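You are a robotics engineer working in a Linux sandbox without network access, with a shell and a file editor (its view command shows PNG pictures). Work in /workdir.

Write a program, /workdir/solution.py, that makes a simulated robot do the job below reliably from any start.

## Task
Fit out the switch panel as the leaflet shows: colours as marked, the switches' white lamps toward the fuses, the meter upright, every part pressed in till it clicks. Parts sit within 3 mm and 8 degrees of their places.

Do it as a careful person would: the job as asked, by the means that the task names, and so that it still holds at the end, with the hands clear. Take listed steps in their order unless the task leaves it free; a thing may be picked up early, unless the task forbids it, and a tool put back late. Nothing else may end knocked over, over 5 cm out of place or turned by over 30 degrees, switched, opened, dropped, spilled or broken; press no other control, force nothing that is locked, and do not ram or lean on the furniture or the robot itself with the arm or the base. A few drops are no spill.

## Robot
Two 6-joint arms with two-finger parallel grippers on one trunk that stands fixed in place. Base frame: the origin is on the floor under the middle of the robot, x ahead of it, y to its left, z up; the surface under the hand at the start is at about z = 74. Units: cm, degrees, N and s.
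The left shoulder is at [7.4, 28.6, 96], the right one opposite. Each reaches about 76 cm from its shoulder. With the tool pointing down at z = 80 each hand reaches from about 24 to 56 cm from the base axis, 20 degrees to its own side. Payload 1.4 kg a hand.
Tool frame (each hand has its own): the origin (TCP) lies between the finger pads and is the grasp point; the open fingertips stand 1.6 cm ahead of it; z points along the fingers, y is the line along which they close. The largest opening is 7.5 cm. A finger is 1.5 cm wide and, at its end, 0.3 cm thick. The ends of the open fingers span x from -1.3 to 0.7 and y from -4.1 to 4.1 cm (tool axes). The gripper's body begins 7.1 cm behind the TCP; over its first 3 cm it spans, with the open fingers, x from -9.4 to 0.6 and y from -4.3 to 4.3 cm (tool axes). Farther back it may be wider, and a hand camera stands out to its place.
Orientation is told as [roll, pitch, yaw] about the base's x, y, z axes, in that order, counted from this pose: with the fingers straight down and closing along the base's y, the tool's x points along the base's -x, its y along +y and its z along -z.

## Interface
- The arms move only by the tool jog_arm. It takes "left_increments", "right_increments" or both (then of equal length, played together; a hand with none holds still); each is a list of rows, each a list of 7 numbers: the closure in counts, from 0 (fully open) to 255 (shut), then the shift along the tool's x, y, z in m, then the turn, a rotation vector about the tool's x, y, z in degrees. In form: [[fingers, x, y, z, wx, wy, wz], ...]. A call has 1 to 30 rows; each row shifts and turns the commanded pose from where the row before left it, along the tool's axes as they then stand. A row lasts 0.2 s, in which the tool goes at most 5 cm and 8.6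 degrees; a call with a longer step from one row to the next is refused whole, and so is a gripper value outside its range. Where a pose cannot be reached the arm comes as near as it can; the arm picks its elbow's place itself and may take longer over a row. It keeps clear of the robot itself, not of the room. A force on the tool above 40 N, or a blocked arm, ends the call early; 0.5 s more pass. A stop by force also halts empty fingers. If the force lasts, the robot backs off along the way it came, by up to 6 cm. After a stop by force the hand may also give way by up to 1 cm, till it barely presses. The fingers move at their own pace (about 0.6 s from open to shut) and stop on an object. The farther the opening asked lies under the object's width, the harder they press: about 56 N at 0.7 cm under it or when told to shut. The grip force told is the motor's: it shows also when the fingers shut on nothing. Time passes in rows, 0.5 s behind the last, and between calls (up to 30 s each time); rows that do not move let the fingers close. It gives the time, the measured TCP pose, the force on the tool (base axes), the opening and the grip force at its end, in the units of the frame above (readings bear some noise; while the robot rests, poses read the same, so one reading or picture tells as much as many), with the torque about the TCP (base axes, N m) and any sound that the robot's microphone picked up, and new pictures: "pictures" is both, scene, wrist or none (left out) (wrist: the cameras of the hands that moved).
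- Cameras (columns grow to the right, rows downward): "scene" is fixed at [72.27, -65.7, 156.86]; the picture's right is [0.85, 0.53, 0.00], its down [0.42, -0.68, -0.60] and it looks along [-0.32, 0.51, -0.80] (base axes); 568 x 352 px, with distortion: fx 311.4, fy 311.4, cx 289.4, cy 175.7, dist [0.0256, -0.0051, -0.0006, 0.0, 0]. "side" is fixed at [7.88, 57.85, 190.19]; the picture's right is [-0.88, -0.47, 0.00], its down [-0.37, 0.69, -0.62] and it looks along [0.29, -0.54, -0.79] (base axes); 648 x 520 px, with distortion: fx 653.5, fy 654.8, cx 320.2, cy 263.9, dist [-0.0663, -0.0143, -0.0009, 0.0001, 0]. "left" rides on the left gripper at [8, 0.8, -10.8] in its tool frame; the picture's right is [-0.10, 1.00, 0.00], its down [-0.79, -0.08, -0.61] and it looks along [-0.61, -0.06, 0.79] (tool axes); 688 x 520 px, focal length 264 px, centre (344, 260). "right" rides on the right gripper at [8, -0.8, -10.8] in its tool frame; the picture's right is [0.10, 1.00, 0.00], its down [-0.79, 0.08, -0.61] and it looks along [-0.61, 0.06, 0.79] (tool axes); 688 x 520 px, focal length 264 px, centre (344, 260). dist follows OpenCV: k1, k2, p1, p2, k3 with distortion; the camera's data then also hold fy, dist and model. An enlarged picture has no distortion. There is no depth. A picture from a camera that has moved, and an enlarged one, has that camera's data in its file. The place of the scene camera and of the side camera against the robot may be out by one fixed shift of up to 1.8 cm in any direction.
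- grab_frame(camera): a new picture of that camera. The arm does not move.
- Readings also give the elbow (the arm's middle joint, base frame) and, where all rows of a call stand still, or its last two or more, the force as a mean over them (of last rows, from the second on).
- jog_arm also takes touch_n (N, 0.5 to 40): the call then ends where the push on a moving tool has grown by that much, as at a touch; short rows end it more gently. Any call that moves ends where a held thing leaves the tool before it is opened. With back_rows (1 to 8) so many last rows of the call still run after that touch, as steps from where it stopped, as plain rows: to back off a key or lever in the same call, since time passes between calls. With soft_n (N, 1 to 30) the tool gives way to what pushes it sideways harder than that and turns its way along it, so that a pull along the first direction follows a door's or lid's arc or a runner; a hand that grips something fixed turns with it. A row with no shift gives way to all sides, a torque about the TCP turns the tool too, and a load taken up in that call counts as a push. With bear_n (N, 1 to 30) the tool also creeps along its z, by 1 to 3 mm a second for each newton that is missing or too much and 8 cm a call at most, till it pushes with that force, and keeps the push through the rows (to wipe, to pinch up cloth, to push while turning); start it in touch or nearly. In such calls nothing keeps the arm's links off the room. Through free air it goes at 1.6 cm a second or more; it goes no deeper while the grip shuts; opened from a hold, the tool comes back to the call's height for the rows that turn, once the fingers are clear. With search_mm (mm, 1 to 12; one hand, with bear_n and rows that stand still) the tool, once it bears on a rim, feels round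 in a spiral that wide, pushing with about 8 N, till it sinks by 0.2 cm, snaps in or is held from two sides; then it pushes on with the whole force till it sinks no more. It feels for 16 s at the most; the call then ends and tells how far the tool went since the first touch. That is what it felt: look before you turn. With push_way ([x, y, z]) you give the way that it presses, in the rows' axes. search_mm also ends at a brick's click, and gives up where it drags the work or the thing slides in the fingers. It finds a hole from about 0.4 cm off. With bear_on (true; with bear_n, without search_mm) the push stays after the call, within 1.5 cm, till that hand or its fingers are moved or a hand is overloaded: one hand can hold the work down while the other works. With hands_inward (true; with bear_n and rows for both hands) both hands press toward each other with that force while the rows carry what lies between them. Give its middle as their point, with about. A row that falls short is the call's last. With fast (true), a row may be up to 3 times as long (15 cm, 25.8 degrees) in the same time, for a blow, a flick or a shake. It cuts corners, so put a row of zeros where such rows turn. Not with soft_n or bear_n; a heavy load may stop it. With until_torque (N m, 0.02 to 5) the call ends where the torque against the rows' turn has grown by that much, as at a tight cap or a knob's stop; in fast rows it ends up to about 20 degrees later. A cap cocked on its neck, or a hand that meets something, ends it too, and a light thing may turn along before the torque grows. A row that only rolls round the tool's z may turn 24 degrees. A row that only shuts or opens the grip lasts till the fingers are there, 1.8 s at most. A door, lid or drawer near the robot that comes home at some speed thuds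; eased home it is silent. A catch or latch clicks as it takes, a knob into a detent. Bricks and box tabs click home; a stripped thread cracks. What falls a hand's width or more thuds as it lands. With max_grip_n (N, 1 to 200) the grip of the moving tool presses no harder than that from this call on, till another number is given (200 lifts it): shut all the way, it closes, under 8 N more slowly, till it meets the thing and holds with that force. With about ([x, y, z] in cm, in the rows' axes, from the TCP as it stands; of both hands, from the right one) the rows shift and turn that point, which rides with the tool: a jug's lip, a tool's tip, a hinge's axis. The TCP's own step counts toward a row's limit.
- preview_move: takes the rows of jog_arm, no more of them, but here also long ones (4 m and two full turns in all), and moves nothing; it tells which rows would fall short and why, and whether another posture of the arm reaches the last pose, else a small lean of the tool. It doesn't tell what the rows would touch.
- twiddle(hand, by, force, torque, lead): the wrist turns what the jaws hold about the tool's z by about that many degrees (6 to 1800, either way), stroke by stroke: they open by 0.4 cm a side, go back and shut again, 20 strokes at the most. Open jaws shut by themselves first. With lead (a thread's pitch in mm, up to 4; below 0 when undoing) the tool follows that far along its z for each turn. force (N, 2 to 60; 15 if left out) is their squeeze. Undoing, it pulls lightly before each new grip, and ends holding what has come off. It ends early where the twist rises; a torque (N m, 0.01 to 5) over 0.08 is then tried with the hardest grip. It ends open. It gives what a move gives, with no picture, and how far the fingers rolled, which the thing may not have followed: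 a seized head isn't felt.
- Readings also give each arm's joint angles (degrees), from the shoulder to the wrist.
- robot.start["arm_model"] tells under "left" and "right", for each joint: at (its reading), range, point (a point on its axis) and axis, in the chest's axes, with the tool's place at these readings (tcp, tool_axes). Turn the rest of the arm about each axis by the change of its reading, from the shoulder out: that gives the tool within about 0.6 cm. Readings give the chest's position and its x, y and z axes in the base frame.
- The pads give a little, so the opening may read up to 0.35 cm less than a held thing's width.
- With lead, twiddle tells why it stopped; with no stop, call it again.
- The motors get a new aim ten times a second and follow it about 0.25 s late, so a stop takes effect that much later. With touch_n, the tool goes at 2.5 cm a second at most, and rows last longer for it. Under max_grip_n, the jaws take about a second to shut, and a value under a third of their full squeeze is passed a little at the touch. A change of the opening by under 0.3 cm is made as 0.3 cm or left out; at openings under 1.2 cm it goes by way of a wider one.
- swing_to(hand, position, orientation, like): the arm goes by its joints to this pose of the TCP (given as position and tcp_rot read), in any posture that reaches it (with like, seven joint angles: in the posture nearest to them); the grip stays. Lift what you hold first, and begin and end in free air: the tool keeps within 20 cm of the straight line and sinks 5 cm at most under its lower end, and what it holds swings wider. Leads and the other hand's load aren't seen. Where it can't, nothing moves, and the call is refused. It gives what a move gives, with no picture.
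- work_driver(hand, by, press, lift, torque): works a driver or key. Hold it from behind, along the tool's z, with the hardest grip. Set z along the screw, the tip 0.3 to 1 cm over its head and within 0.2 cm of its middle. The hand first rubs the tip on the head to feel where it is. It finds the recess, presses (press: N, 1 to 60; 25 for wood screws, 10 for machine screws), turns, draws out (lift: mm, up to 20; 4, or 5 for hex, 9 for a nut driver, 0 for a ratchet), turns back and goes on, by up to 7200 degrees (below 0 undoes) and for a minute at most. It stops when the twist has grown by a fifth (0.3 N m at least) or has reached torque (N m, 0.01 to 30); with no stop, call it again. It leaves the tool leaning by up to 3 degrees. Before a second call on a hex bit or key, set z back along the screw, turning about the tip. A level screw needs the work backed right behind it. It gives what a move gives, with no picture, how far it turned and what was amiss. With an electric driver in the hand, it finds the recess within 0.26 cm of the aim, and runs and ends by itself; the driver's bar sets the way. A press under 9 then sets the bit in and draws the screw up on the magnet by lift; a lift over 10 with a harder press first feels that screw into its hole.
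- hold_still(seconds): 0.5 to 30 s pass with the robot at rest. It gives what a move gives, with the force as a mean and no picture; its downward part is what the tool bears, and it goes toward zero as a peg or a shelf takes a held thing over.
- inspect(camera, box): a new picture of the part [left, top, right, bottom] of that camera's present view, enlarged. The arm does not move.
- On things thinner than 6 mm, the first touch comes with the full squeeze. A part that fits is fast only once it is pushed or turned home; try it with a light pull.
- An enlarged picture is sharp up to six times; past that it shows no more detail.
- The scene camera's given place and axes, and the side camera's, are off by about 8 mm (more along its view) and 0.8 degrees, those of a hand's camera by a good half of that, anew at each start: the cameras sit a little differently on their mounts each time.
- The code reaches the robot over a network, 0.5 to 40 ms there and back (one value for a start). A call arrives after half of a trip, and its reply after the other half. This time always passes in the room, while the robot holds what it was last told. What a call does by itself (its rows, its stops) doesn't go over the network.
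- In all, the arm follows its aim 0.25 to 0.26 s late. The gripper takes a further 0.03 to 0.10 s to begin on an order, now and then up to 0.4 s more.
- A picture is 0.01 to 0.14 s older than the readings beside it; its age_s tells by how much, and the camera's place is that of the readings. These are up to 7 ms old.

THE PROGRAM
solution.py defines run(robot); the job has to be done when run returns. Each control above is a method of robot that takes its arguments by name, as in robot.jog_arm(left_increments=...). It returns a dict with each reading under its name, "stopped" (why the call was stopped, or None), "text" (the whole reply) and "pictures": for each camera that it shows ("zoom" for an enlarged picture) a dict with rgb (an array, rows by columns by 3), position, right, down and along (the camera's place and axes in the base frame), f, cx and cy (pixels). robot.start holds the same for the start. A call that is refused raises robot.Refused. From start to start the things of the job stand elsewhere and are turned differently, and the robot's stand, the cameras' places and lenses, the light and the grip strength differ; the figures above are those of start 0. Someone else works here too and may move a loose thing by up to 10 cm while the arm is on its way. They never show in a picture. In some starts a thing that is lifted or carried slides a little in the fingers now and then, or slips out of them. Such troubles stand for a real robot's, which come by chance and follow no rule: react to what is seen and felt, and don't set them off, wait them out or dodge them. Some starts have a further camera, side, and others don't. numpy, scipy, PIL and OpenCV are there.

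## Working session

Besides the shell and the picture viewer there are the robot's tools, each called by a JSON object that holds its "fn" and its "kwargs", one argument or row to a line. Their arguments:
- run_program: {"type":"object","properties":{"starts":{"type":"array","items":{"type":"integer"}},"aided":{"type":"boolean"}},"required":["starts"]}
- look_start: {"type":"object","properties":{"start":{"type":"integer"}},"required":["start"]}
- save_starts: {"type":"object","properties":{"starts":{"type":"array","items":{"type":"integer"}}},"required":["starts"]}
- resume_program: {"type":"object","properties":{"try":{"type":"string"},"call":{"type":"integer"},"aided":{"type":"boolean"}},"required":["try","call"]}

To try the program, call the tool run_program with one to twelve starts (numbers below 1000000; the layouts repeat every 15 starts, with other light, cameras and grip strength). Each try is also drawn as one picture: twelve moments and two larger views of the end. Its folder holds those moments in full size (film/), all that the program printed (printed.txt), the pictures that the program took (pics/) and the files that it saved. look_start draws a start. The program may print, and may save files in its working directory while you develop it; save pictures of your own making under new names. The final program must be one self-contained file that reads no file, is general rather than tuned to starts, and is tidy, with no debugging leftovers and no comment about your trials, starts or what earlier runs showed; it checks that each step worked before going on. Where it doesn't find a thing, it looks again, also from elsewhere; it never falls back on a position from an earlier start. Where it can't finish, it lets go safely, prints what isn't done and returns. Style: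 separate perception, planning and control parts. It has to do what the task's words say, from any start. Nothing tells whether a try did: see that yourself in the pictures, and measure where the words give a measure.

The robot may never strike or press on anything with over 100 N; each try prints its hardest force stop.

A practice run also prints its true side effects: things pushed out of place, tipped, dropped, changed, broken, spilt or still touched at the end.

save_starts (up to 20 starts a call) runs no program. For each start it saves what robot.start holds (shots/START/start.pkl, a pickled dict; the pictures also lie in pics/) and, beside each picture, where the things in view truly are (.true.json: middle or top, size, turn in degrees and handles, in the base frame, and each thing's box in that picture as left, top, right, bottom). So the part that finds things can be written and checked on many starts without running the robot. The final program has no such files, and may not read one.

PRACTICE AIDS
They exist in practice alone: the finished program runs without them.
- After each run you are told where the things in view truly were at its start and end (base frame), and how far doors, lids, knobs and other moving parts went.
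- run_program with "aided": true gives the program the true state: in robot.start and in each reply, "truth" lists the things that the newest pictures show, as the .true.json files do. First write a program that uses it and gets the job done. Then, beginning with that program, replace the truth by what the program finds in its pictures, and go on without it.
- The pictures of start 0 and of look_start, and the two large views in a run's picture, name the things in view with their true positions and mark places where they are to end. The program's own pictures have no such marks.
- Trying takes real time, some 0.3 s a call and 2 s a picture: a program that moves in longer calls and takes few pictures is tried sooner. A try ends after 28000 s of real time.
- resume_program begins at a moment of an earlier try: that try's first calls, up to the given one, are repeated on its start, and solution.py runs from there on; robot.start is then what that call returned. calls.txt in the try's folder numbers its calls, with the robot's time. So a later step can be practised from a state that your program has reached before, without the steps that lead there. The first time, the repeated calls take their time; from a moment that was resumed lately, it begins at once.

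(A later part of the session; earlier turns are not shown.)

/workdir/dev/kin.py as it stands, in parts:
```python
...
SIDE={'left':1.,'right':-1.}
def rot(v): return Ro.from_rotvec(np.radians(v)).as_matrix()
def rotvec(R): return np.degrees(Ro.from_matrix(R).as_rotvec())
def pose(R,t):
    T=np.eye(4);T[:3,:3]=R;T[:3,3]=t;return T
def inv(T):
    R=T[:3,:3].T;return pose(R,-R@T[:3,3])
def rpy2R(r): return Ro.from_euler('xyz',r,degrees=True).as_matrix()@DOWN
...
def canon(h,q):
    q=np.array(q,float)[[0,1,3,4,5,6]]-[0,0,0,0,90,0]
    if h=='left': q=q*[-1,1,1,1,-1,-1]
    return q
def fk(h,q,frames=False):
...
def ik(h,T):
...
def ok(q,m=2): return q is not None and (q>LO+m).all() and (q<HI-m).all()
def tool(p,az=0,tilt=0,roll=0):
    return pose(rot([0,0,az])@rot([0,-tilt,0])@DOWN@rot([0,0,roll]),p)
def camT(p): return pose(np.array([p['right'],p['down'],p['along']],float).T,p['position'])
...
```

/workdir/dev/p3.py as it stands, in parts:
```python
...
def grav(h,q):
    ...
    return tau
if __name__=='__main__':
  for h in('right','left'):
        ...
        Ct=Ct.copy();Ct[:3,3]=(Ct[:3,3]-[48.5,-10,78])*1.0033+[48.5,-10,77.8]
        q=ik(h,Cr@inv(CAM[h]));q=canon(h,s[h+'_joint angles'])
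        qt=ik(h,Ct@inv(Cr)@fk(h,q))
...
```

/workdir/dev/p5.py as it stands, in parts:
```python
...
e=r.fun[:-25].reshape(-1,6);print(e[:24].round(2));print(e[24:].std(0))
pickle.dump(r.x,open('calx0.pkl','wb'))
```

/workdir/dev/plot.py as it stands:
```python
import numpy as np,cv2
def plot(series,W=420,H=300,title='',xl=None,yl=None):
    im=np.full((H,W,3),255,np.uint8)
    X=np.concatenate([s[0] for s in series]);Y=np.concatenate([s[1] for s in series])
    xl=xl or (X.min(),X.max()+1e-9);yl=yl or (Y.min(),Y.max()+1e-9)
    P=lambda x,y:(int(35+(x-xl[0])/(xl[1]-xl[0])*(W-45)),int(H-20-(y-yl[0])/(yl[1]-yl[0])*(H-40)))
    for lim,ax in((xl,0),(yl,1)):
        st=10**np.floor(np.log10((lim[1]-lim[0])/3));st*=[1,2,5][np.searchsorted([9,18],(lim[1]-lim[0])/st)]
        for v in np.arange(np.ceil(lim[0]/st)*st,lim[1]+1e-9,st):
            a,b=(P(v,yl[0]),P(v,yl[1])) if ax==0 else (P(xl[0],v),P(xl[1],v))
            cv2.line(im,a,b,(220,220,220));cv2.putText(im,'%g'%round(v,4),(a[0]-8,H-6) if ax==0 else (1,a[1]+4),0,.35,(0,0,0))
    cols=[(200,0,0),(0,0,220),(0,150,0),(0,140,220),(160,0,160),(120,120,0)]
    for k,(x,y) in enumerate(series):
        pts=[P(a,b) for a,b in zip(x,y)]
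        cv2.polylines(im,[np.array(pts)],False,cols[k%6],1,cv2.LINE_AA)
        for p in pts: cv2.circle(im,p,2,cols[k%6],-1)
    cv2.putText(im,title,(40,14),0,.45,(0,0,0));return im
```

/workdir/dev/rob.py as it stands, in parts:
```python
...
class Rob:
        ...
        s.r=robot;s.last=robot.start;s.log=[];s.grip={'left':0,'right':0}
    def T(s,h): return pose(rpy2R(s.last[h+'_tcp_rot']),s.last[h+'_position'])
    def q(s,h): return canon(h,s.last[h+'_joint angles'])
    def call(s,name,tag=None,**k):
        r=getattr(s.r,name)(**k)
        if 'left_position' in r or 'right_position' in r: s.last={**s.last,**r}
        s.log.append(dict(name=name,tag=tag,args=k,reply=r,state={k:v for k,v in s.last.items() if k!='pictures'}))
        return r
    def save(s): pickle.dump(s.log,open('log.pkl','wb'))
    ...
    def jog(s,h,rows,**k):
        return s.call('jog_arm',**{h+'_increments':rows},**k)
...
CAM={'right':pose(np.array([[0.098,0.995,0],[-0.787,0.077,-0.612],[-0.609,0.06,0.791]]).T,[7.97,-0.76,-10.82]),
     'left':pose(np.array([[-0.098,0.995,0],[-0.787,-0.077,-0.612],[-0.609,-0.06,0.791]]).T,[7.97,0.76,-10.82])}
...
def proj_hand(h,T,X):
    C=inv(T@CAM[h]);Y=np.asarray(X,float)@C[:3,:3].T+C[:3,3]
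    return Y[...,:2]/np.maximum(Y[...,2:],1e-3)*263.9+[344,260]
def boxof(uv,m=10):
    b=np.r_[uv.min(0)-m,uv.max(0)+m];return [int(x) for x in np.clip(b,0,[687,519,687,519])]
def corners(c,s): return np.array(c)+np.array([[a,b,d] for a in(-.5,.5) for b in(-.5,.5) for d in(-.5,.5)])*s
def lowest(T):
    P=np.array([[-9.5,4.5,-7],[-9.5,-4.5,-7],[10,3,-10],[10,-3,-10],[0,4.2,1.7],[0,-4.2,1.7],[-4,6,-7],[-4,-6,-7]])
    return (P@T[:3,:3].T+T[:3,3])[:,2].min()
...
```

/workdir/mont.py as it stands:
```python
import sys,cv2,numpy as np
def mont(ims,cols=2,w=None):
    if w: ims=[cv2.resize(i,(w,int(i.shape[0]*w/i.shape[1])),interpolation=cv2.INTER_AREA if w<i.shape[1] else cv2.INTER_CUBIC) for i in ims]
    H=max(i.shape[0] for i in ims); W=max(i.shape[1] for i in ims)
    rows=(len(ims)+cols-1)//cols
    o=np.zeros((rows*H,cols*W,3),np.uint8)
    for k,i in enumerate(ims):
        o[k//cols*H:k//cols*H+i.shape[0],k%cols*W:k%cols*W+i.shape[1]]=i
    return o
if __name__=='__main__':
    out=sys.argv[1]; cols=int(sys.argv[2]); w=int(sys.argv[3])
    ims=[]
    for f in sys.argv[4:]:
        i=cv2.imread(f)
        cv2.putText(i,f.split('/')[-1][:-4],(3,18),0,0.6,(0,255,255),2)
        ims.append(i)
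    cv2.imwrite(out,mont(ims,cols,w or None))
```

View /workdir/v/a.png

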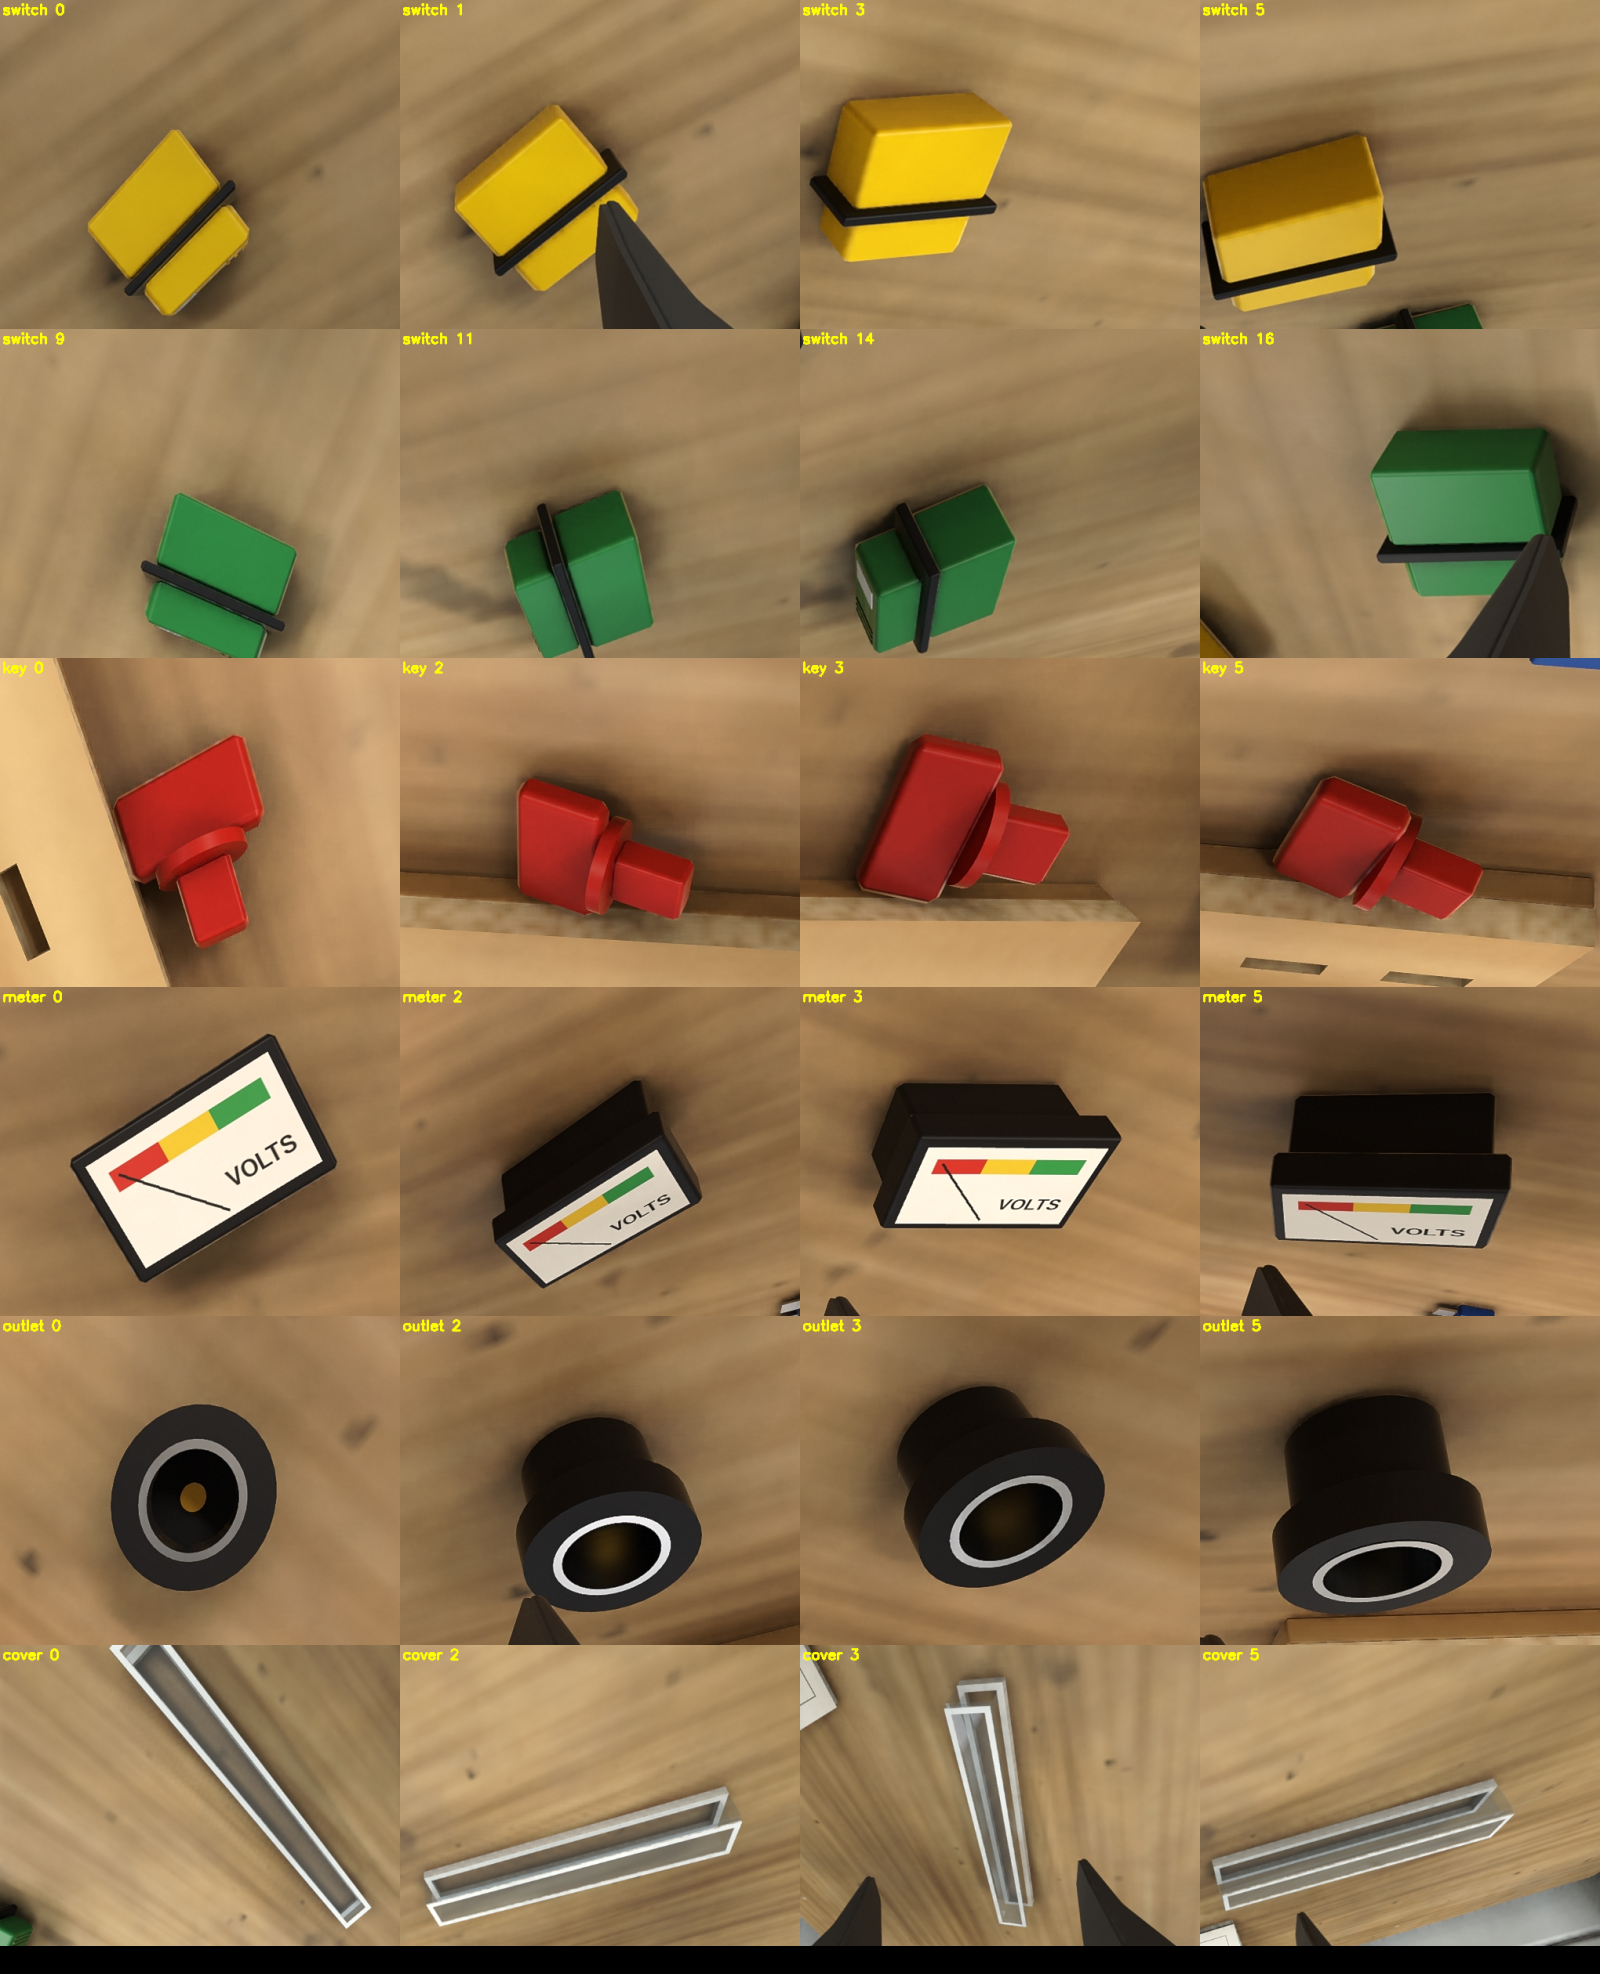

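```bash
cd /workdir; cat > solution.py <<'E'
import sys,time; sys.path.insert(0,'/workdir/dev')
from rob import *
def aim(h,campos,target,rng):
    d=np.array(target,float)-campos;d/=np.linalg.norm(d);best=None
    for i in range(3000):
        ray=np.array([rng.uniform(-.3,.3),rng.uniform(-.55,-.4),1]);ray=CAM[h][:3,:3]@(ray/np.linalg.norm(ray))
        v=np.cross(ray,d);R0=rot(v/np.linalg.norm(v)*np.degrees(np.arccos(ray@d)))
        Rt=rot(d*rng.uniform(-180,180))@R0
        T=pose(Rt,campos-Rt@CAM[h][:3,3]);q=ik(h,T)
        if not ok(q,6) or q[2]<25 or q[2]>140 or lowest(T)<82: continue
        s=np.abs(q[4:]).sum()
        if best is None or s<best[0]: best=(s,q)
    return best[1]
def run(robot):
    R=Rob(robot)
    try: main(R)
    finally: R.save()
def main(R):
    rng=np.random.default_rng(0)
    R.abs('left',tool([30,35,100]));R.abs('right',tool([30,-35,100]))
    R.go('left',aim('left',np.array([48.,0,112]),[77,-11,87],rng))
    C=corners([78,-11.7,87.3],[15,42,26.5]);uv=proj_hand('left',R.T('left'),C);b=boxof(uv)
    R.call('inspect',tag='leaf',camera='left',box=b)
    for i in range(2):
        for j in range(2):
            w=(b[2]-b[0])/2;hh=(b[3]-b[1])/2
            R.call('inspect',tag='leaf',camera='left',box=[int(b[0]+i*w),int(b[1]+j*hh),int(b[0]+i*w+w),int(b[1]+j*hh+hh)])
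    R.go('left',ik('left',tool([30,35,100])))
    R.go('right',ik('right',tool([40,-16,95])))
    R.go('left',aim('left',np.array([41.,14,98]),[42,-16,100],rng))
    for roll in (0,45,90,-45,-90):
        R.go('right',ik('right',pose(rot([0,0,roll]),[42,-16,95])@tool([-2,0,0])))
        for g in (0,255):
            R.grip['right']=g;R.jog('right',[[g,0,0,0,0,0,0]]*5)
            T=R.T('right')
            for nm,c,sz in(('all',[0,0,-9],[22,10,24]),('fing',[-4,0,-3],[11,9,10]),('tip',[-.5,0,0],[3,1 if g else 8,4])):
                X=corners(c,sz)@T[:3,:3].T+T[:3,3]
                R.call('inspect',tag=(nm,roll,g),camera='left',box=boxof(proj_hand('left',R.T('left'),X),12))
E
```

```text
(no output)
```

{"fn": "run_program", "kwargs": {
  "starts": [0]
}}

```text
start 0: the program ran to its end; ended at 47 s after 56 calls; force stops 0; side effects: none; picture: runs/009_start0/film.png
truly, at the start (base frame, cm): yellow panel switch middle [40.3, 19.5, 75.2], turned -166.0 degrees; orange panel fuse middle [60.8, -14.7, 74.2], turned 112.0 degrees; blue panel switch middle [34.3, -2.0, 75.2], turned 66.0 degrees; red panel fuse middle [66.6, -45.4, 74.2], turned 127.0 degrees; green panel switch middle [49.9, 25.4, 75.2], turned 95.0 degrees; blue panel fuse middle [47.5, -31.6, 74.2], turned 180.0 degrees; red panel switch middle [63.3, 0.7, 75.2], turned -47.0 degrees; yellow panel fuse middle [29.2, -27.2, 74.2], turned -131.0 degrees; volt meter middle [36.2, -38.8, 75.4], turned 109.0 degrees; round power outlet middle [46.8, -46.1, 75.5], turned -113.0 degrees; master key middle [53.5, -32.0, 74.9], turned -1.0 degrees; fuse cover middle [65.6, 18.2, 75.2], turned -97.0 degrees; switch panel middle [48.5, -10.0, 76.4], turned -90.0 degrees;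 fuse block middle [57.5, -36.2, 74.8], turned -90.0 degrees
truly, at the end (base frame, cm): yellow panel switch middle [40.3, 19.5, 75.2], turned -166.0 degrees; orange panel fuse middle [60.8, -14.7, 74.2], turned 112.0 degrees; blue panel switch middle [34.3, -2.0, 75.2], turned 66.0 degrees; red panel fuse middle [66.6, -45.4, 74.2], turned 127.0 degrees; green panel switch middle [49.9, 25.4, 75.2], turned 95.0 degrees; blue panel fuse middle [47.5, -31.6, 74.2], turned 180.0 degrees; red panel switch middle [63.3, 0.7, 75.2], turned -47.0 degrees; yellow panel fuse middle [29.2, -27.2, 74.2], turned -131.0 degrees; volt meter middle [36.2, -38.8, 75.4], turned 109.0 degrees; round power outlet middle [46.8, -46.1, 75.5], turned -113.0 degrees; master key middle [53.5, -32.0, 74.9], turned -1.0 degrees; fuse cover middle [65.6, 18.2, 75.2], turned -97.0 degrees; switch panel middle [48.5, -10.0, 76.4], turned -90.0 degrees; fuse block middle [57.5, -36.2, 74.8], turned -90.0 degrees; panel leaflet middle [80.9, -11.7, 87.3], turned -93.0 degrees
```

```bash
cd /workdir; python3 - <<'E'
import sys,pickle,cv2
from mont import mont
log=pickle.load(open('/workdir/runs/009_start0/log.pkl','rb'))
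L=[l for l in log if l['name']=='inspect']
g=lambda l:l['reply']['pictures']['zoom']['rgb'][:,:,::-1].copy()
cv2.imwrite('v/a.png',mont([cv2.rotate(g(l),cv2.ROTATE_180) for l in L[1:5][::-1]],2,640))
S=[l for l in L[5:] if l['tag'][1:] in((0,255),(90,0),(-45,0))]
cv2.imwrite('v/b.png',mont([g(l) for l in S],3,540))
E
```

```text
(no output)
```

View /workdir/v/a.png

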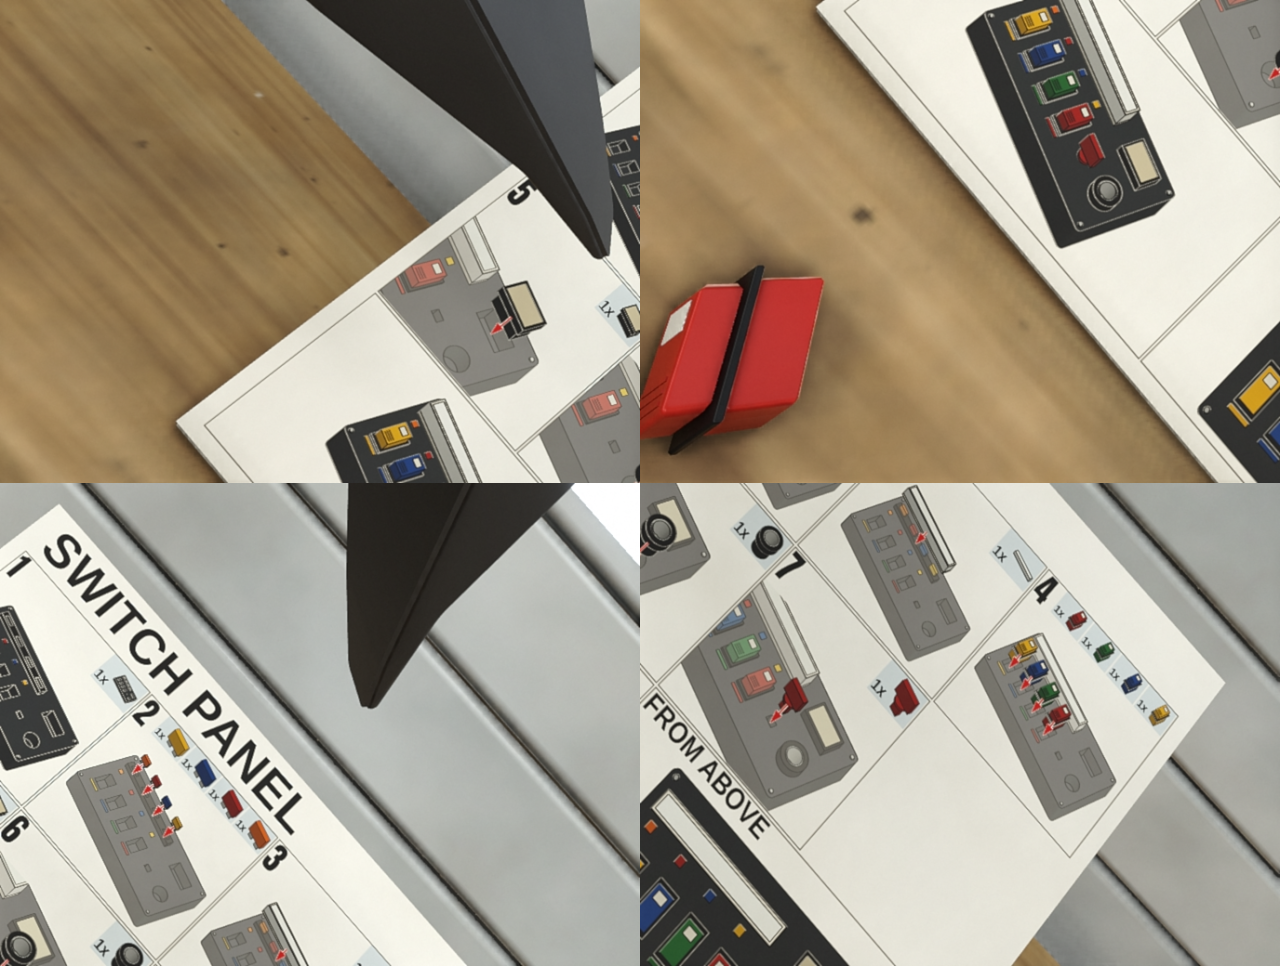

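View /workdir/v/b.png

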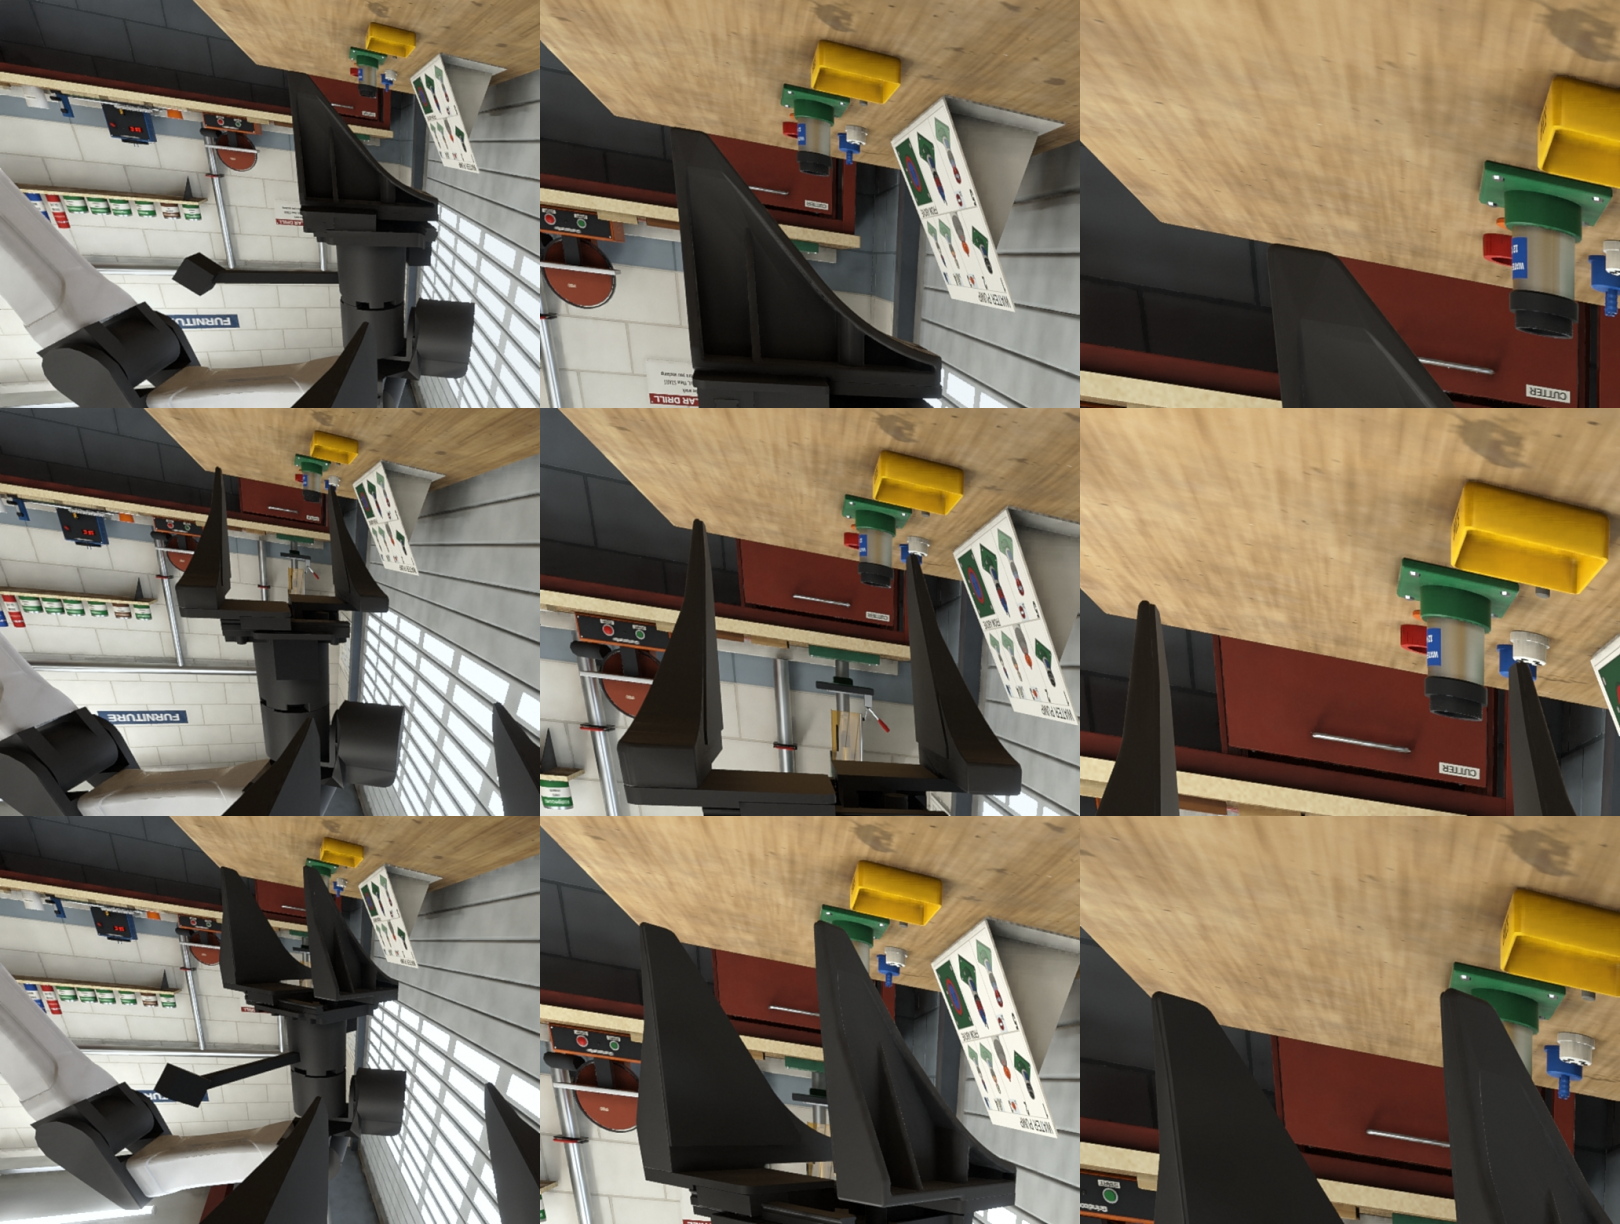

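```bash
cd /workdir; cat > dev/g1.py <<'E'
from p3 import *
import cv2
sys.path.insert(0,'/workdir')
from mont import mont
X=pickle.load(open('calx0.pkl','rb'));XX={'left':X[:12],'right':X[12:24]}
def true(h,s):
    q=canon(h,s[h+'_joint angles']);x=XX[h]
    return fk(h,q+x[:6]+np.array([0,.03,.03,.45,.45,.45])*grav(h,q))@inv(fk(h,q))
def truecam(h,l):
    x=XX[h];p=l['reply']['pictures']['zoom']
    return true(h,l['state'])@camT(p)@pose(rot(x[6:9]),x[9:12])
def truetool(h,s): return true(h,s)@pose(rpy2R(s[h+'_tcp_rot']),s[h+'_position'])
K=lambda p:np.array([[p['f'],0,p['cx']-.5],[0,p['f'],p['cy']-.5],[0,0,1]])
def rect(l,ax,off,xr,yr,s):
    p=l['reply']['pictures']['zoom'];C=inv(truecam('left',l))@truetool('right',l['state'])
    A=np.array([[1/s,0,xr[0]],[0,1/s,yr[0]],[0,0,1]])
    M=K(p)@np.c_[C[:3,ax[0]],C[:3,ax[1]],C[:3,3]+off*C[:3,3-sum(ax)]]@A
    im=cv2.warpPerspective(p['rgb'],M,(int((xr[1]-xr[0])*s),int((yr[1]-yr[0])*s)),flags=cv2.INTER_CUBIC|cv2.WARP_INVERSE_MAP)[:,:,::-1]
    im=((im/255.)**.55*255).astype(np.uint8).copy()
    st=1 if s>40 else 2
    for x in range(xr[0],xr[1],st):
        u=int((x-xr[0])*s);im[::4,u]=(0,255,0);cv2.putText(im,str(x),(u+2,12),0,.45,(0,0,255))
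    for y in range(yr[0],yr[1],st):
        u=int((y-yr[0])*s);im[u,::4]=(0,255,0);cv2.putText(im,str(y),(2,u+12),0,.45,(0,0,255))
    return im
if __name__=='__main__':
    log=pickle.load(open('/workdir/runs/009_start0/log.pkl','rb'))
    L={l['tag']:l for l in log if l['name']=='inspect'}
    ims=[rect(L['all',0,255],(0,2),0,(-16,14),(-24,4),23),rect(L['fing',0,255],(0,2),0,(-10,2),(-8,3),58),
      rect(L['all',90,0],(1,2),-4,(-15,15),(-24,4),23),rect(L['fing',-90,255],(1,2),.6,(-6,6),(-8,3),58)]
    cv2.imwrite('/workdir/v/a.png',mont(ims,2))
E
cd dev; python3 g1.py
```

```text
(no output)
```

View /workdir/v/a.png

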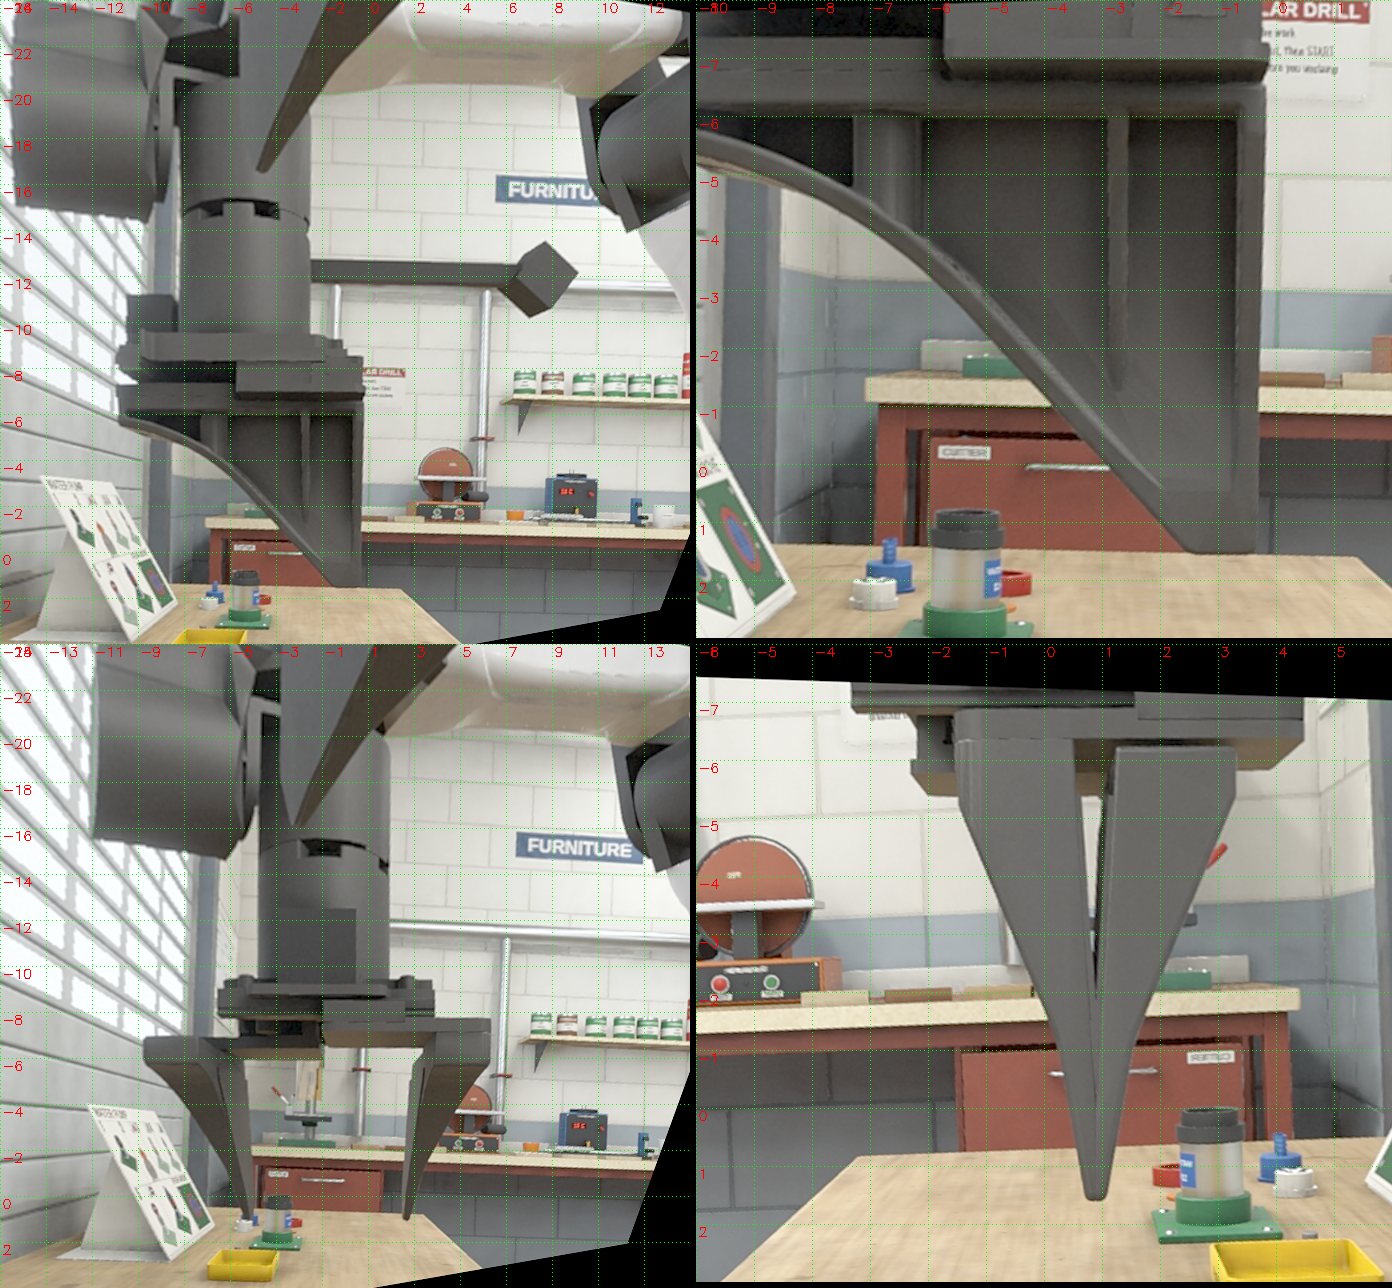

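```bash
cd /workdir
cat > dev/p6.py <<'E'
from p3 import *
def data(D,h):
    Q=[]
    for hh,qc,s,Cr,Ct,err in D:
        if hh!=h: continue
        Ct=Ct.copy();Ct[:3,3]=(Ct[:3,3]-[48.5,-10,78])*1.0033+[48.5,-10+.1,77.8]
        q=canon(h,s[h+'_joint angles']);Q.append((q,Cr,Ct,inv(fk(h,q))@Cr,grav(h,q)))
    return Q
def fit(h,Q,use):
    def f(x):
        o=[];x=x.reshape(-1,6)
        for q,Cr,Ct,rel,tau in Q:
            dq=x[0]+np.array([0,.03,.03,.45,.45,.45])*tau
            B=np.eye(4);F=None
            for u,y in zip(use,x[2:]):
                if u=='grav': dq=dq+y*tau
                if u=='gain': dq=dq+y*(q-[0,30,90,45,0,0])/57
                if u=='sin': dq=dq+y*np.sin(np.radians(q))
                if u=='cos': dq=dq+y*np.cos(np.radians(q))
                if u=='base': B=pose(np.eye(3),[6,30*SIDE[h],92])@pose(rot(y[:3]),y[3:])@pose(np.eye(3),[-6,-30*SIDE[h],-92])
            F=fk(h,q+dq,True);T=F[-1]
            for u,y in zip(use,x[2:]):
                if u[0]=='L': k=int(u[1]);T=F[k]@pose(rot(y[:3]),y[3:])@inv(F[k])@T
            M=B@T@rel@pose(rot(x[1,:3]),x[1,3:])
            e=inv(M)@Ct;o+=[*(rotvec(e[:3,:3])*.3),*e[:3,3]]
        return np.r_[o,x.ravel()*.02]
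    n=6*(2+len(use));r=least_squares(f,np.zeros(n),loss='cauchy',f_scale=.1);e=r.fun[:-n].reshape(-1,6)
    print(h,use,'cost %.3f'%r.cost,'med',np.median(np.abs(e[:,:3]))/.3,np.median(np.abs(e[:,3:])),r.x.reshape(-1,6).round(2).tolist())
    return e
if __name__=='__main__':
    for h in('left','right'):
        Q=data(D,h)
        for use in ([],['base'],['grav'],['gain'],['sin','cos'],['L1'],['L2'],['L3'],['L4']): fit(h,Q,use)
E
cd dev; python3 p6.py
```

```text
left [] cost 0.718 med 0.17566979460731538 0.137128048288659 [[0.33, 3.15, -4.08, 4.68, -1.05, 0.6], [-0.16, -0.37, 0.57, 0.08, -0.29, 0.0]]
left ['base'] cost 0.310 med 0.09900742132511102 0.034639721255871336 [[-0.13, 0.57, 0.03, 3.69, -0.37, 0.37], [-0.12, 0.05, 0.06, -0.05, -0.3, 0.11], [0.39, -1.17, -0.13, 1.56, -0.02, -0.41]]
left ['grav'] cost 0.682 med 0.19649870704285408 0.11006461057450956 [[0.24, 3.88, -6.67, 4.87, -1.19, 0.63], [-0.16, -0.31, 0.43, 0.28, -0.21, 0.17], [0.0, -0.13, 0.59, -0.64, -0.35, 1.25]]
left ['gain'] cost 0.636 med 0.1829648320830382 0.0793090659266582 [[-0.27, 3.35, -4.21, 4.7, -1.02, 0.35], [-0.11, -0.5, 0.78, 0.12, -0.31, -0.02], [-1.14, 0.76, 0.72, 0.33, -0.01, -0.07]]
left ['sin', 'cos'] cost 0.617 med 0.15666772105847204 0.08472620763555483 [[0.31, 8.36, -3.24, 3.51, 0.24, 0.4], [-0.14, -0.43, 0.58, 0.11, -0.32, -0.01], [-0.75, -2.5, -0.88, 1.14, -0.33, -0.08], [-0.46, -4.57, -0.88, 0.59, -1.34, 0.17]]
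left ['L1'] cost 0.650 med 0.15201970622219702 0.13215844646719432 [[-0.12, -0.01, -0.48, 4.16, -1.06, 0.46], [-0.17, -0.22, 0.46, 0.11, -0.65, 0.42], [-0.02, -0.01, 0.13, 1.07, 0.45, 0.49]]
left ['L2'] cost 0.594 med 0.11217741028451238 0.13358712861948163 [[0.47, 1.21, 0.61, 1.18, -0.6, 0.31], [-0.11, -0.25, 0.46, 0.29, -0.39, 0.2], [0.72, 0.61, -0.2, 0.27, -0.0, 1.38]]
left ['L3'] cost 0.616 med 0.154168991909462 0.07956985136692296 [[0.12, 2.9, -3.22, 1.95, -0.5, 0.12], [-0.14, -0.26, 0.54, 0.07, -0.77, 0.57], [0.39, 1.95, 0.54, -0.79, 0.32, 0.18]]
left ['L4'] cost 0.717 med 0.1728351203727729 0.12259451201284399 [[0.43, 1.68, -1.86, 4.0, -0.54, 0.55], [-0.14, -0.15, 0.23, 0.32, -0.15, 0.22], [0.55, -0.06, 0.54, 0.06, -0.26, 0.32]]
right [] cost 0.242 med 0.0950314396358005 0.05769179016667536 [[-0.51, 0.11, -0.61, 0.83, -0.85, 0.38], [0.3, -0.26, 0.49, -0.31, -0.23, 0.67]]
right ['base'] cost 0.121 med 0.08314062240522133 0.02882433455845046 [[-0.12, -0.03, -0.23, 0.95, -0.94, 0.61], [0.39, -0.29, 0.55, -0.29, -0.2, 0.55], [-0.02, -0.5, -0.12, 0.39, -0.1, -0.25]]
right ['grav'] cost 0.194 med 0.09613879941727563 0.04203704058759428 [[-0.49, 0.33, -2.93, 0.96, -0.78, 0.31], [0.36, -0.32, 0.56, -0.31, -0.22, 0.63], [0.0, -0.02, 0.4, -0.38, -0.68, 1.31]]
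right ['gain'] cost 0.184 med 0.10034955642533412 0.046945312888635016 [[-0.32, 0.27, -0.65, 0.54, -0.82, 0.46], [0.37, -0.27, 0.46, -0.33, -0.18, 0.52], [-0.39, -0.2, 0.26, 0.35, 0.36, -0.1]]
right ['sin', 'cos'] cost 0.177 med 0.10536108780712045 0.04263847341728777 [[-0.16, 0.67, -1.25, 0.63, -0.24, 0.39], [0.4, -0.25, 0.44, -0.33, -0.19, 0.53], [-0.47, -0.26, 0.66, 0.2, 0.5, -0.12], [-0.17, -0.34, -0.41, -0.36, -0.61, 0.15]]
right ['L1'] cost 0.225 med 0.09459749055010463 0.06253703169137381 [[-0.34, -0.12, -0.17, 0.72, -1.06, 0.5], [0.3, -0.32, 0.51, -0.3, -0.3, 0.72], [-0.2, -0.11, -0.09, 0.12, -0.17, 0.12]]
right ['L2'] cost 0.185 med 0.09788716706600516 0.049430637925553356 [[-0.11, -0.3, 0.18, 0.28, -0.65, 0.44], [0.29, -0.28, 0.51, -0.31, -0.26, 0.68], [0.26, 0.18, -0.16, 0.14, -0.17, 0.28]]
right ['L3'] cost 0.204 med 0.09806531909134063 0.04939470088027775 [[-0.43, -0.48, 0.28, 0.26, -0.43, 0.69], [0.28, -0.26, 0.42, -0.34, -0.38, 0.77], [-0.2, 0.26, 0.42, -0.16, -0.12, 0.31]]
right ['L4'] cost 0.210 med 0.10460740921361268 0.04325769056291051 [[-0.63, -0.65, 0.35, 0.56, -0.42, 0.18], [0.26, -0.19, 0.45, -0.34, -0.27, 0.64], [0.18, 0.14, 0.42, 0.11, 0.09, 0.35]]
```

```bash
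cd /workdir
cat > solution.py <<'E'
import sys,time; sys.path.insert(0,'/workdir/dev')
from rob import *
HY=np.array([.35,1.15,.45,.75,.55,.5])
def dith(q,amp,n,hold,end=0.):
    o=[]
    for i in range(n):
        a=amp+(end-amp)*i/n
        o+=[q+(-1)**i*a*HY*[1,1,-1,1,1,1]]*hold
    return o+[q]
def run(robot):
    R=Rob(robot);h='right';rng=np.random.default_rng(0)
    R.abs('left',tool([28,45,103]));R.abs(h,tool([40,-25,95]))
    out=[]
    for k in range(10):
        while True:
            T=tool([rng.uniform(38,55),rng.uniform(-35,0),88],rng.uniform(-20,30),rng.uniform(0,50),rng.uniform(-60,60));q=ik(h,T)
            if ok(q,8) and 35<q[2]<135: break
        for name,args in(('none',None),('a',(2,12,1)),('b',(2,10,2)),('c',(3,20,1)),('d',(1.6,14,2,.6)),('e',(2.2,24,1,.8))):
            R.go(h,q+rng.choice([-3,3],6));R.go(h,q)
            if args: R.jq(h,dith(q,*args))
            out.append((k,name,q,R.q(h),R.T(h)))
    pickle.dump(out,open('d.pkl','wb'))
E
```

```text
(no output)
```

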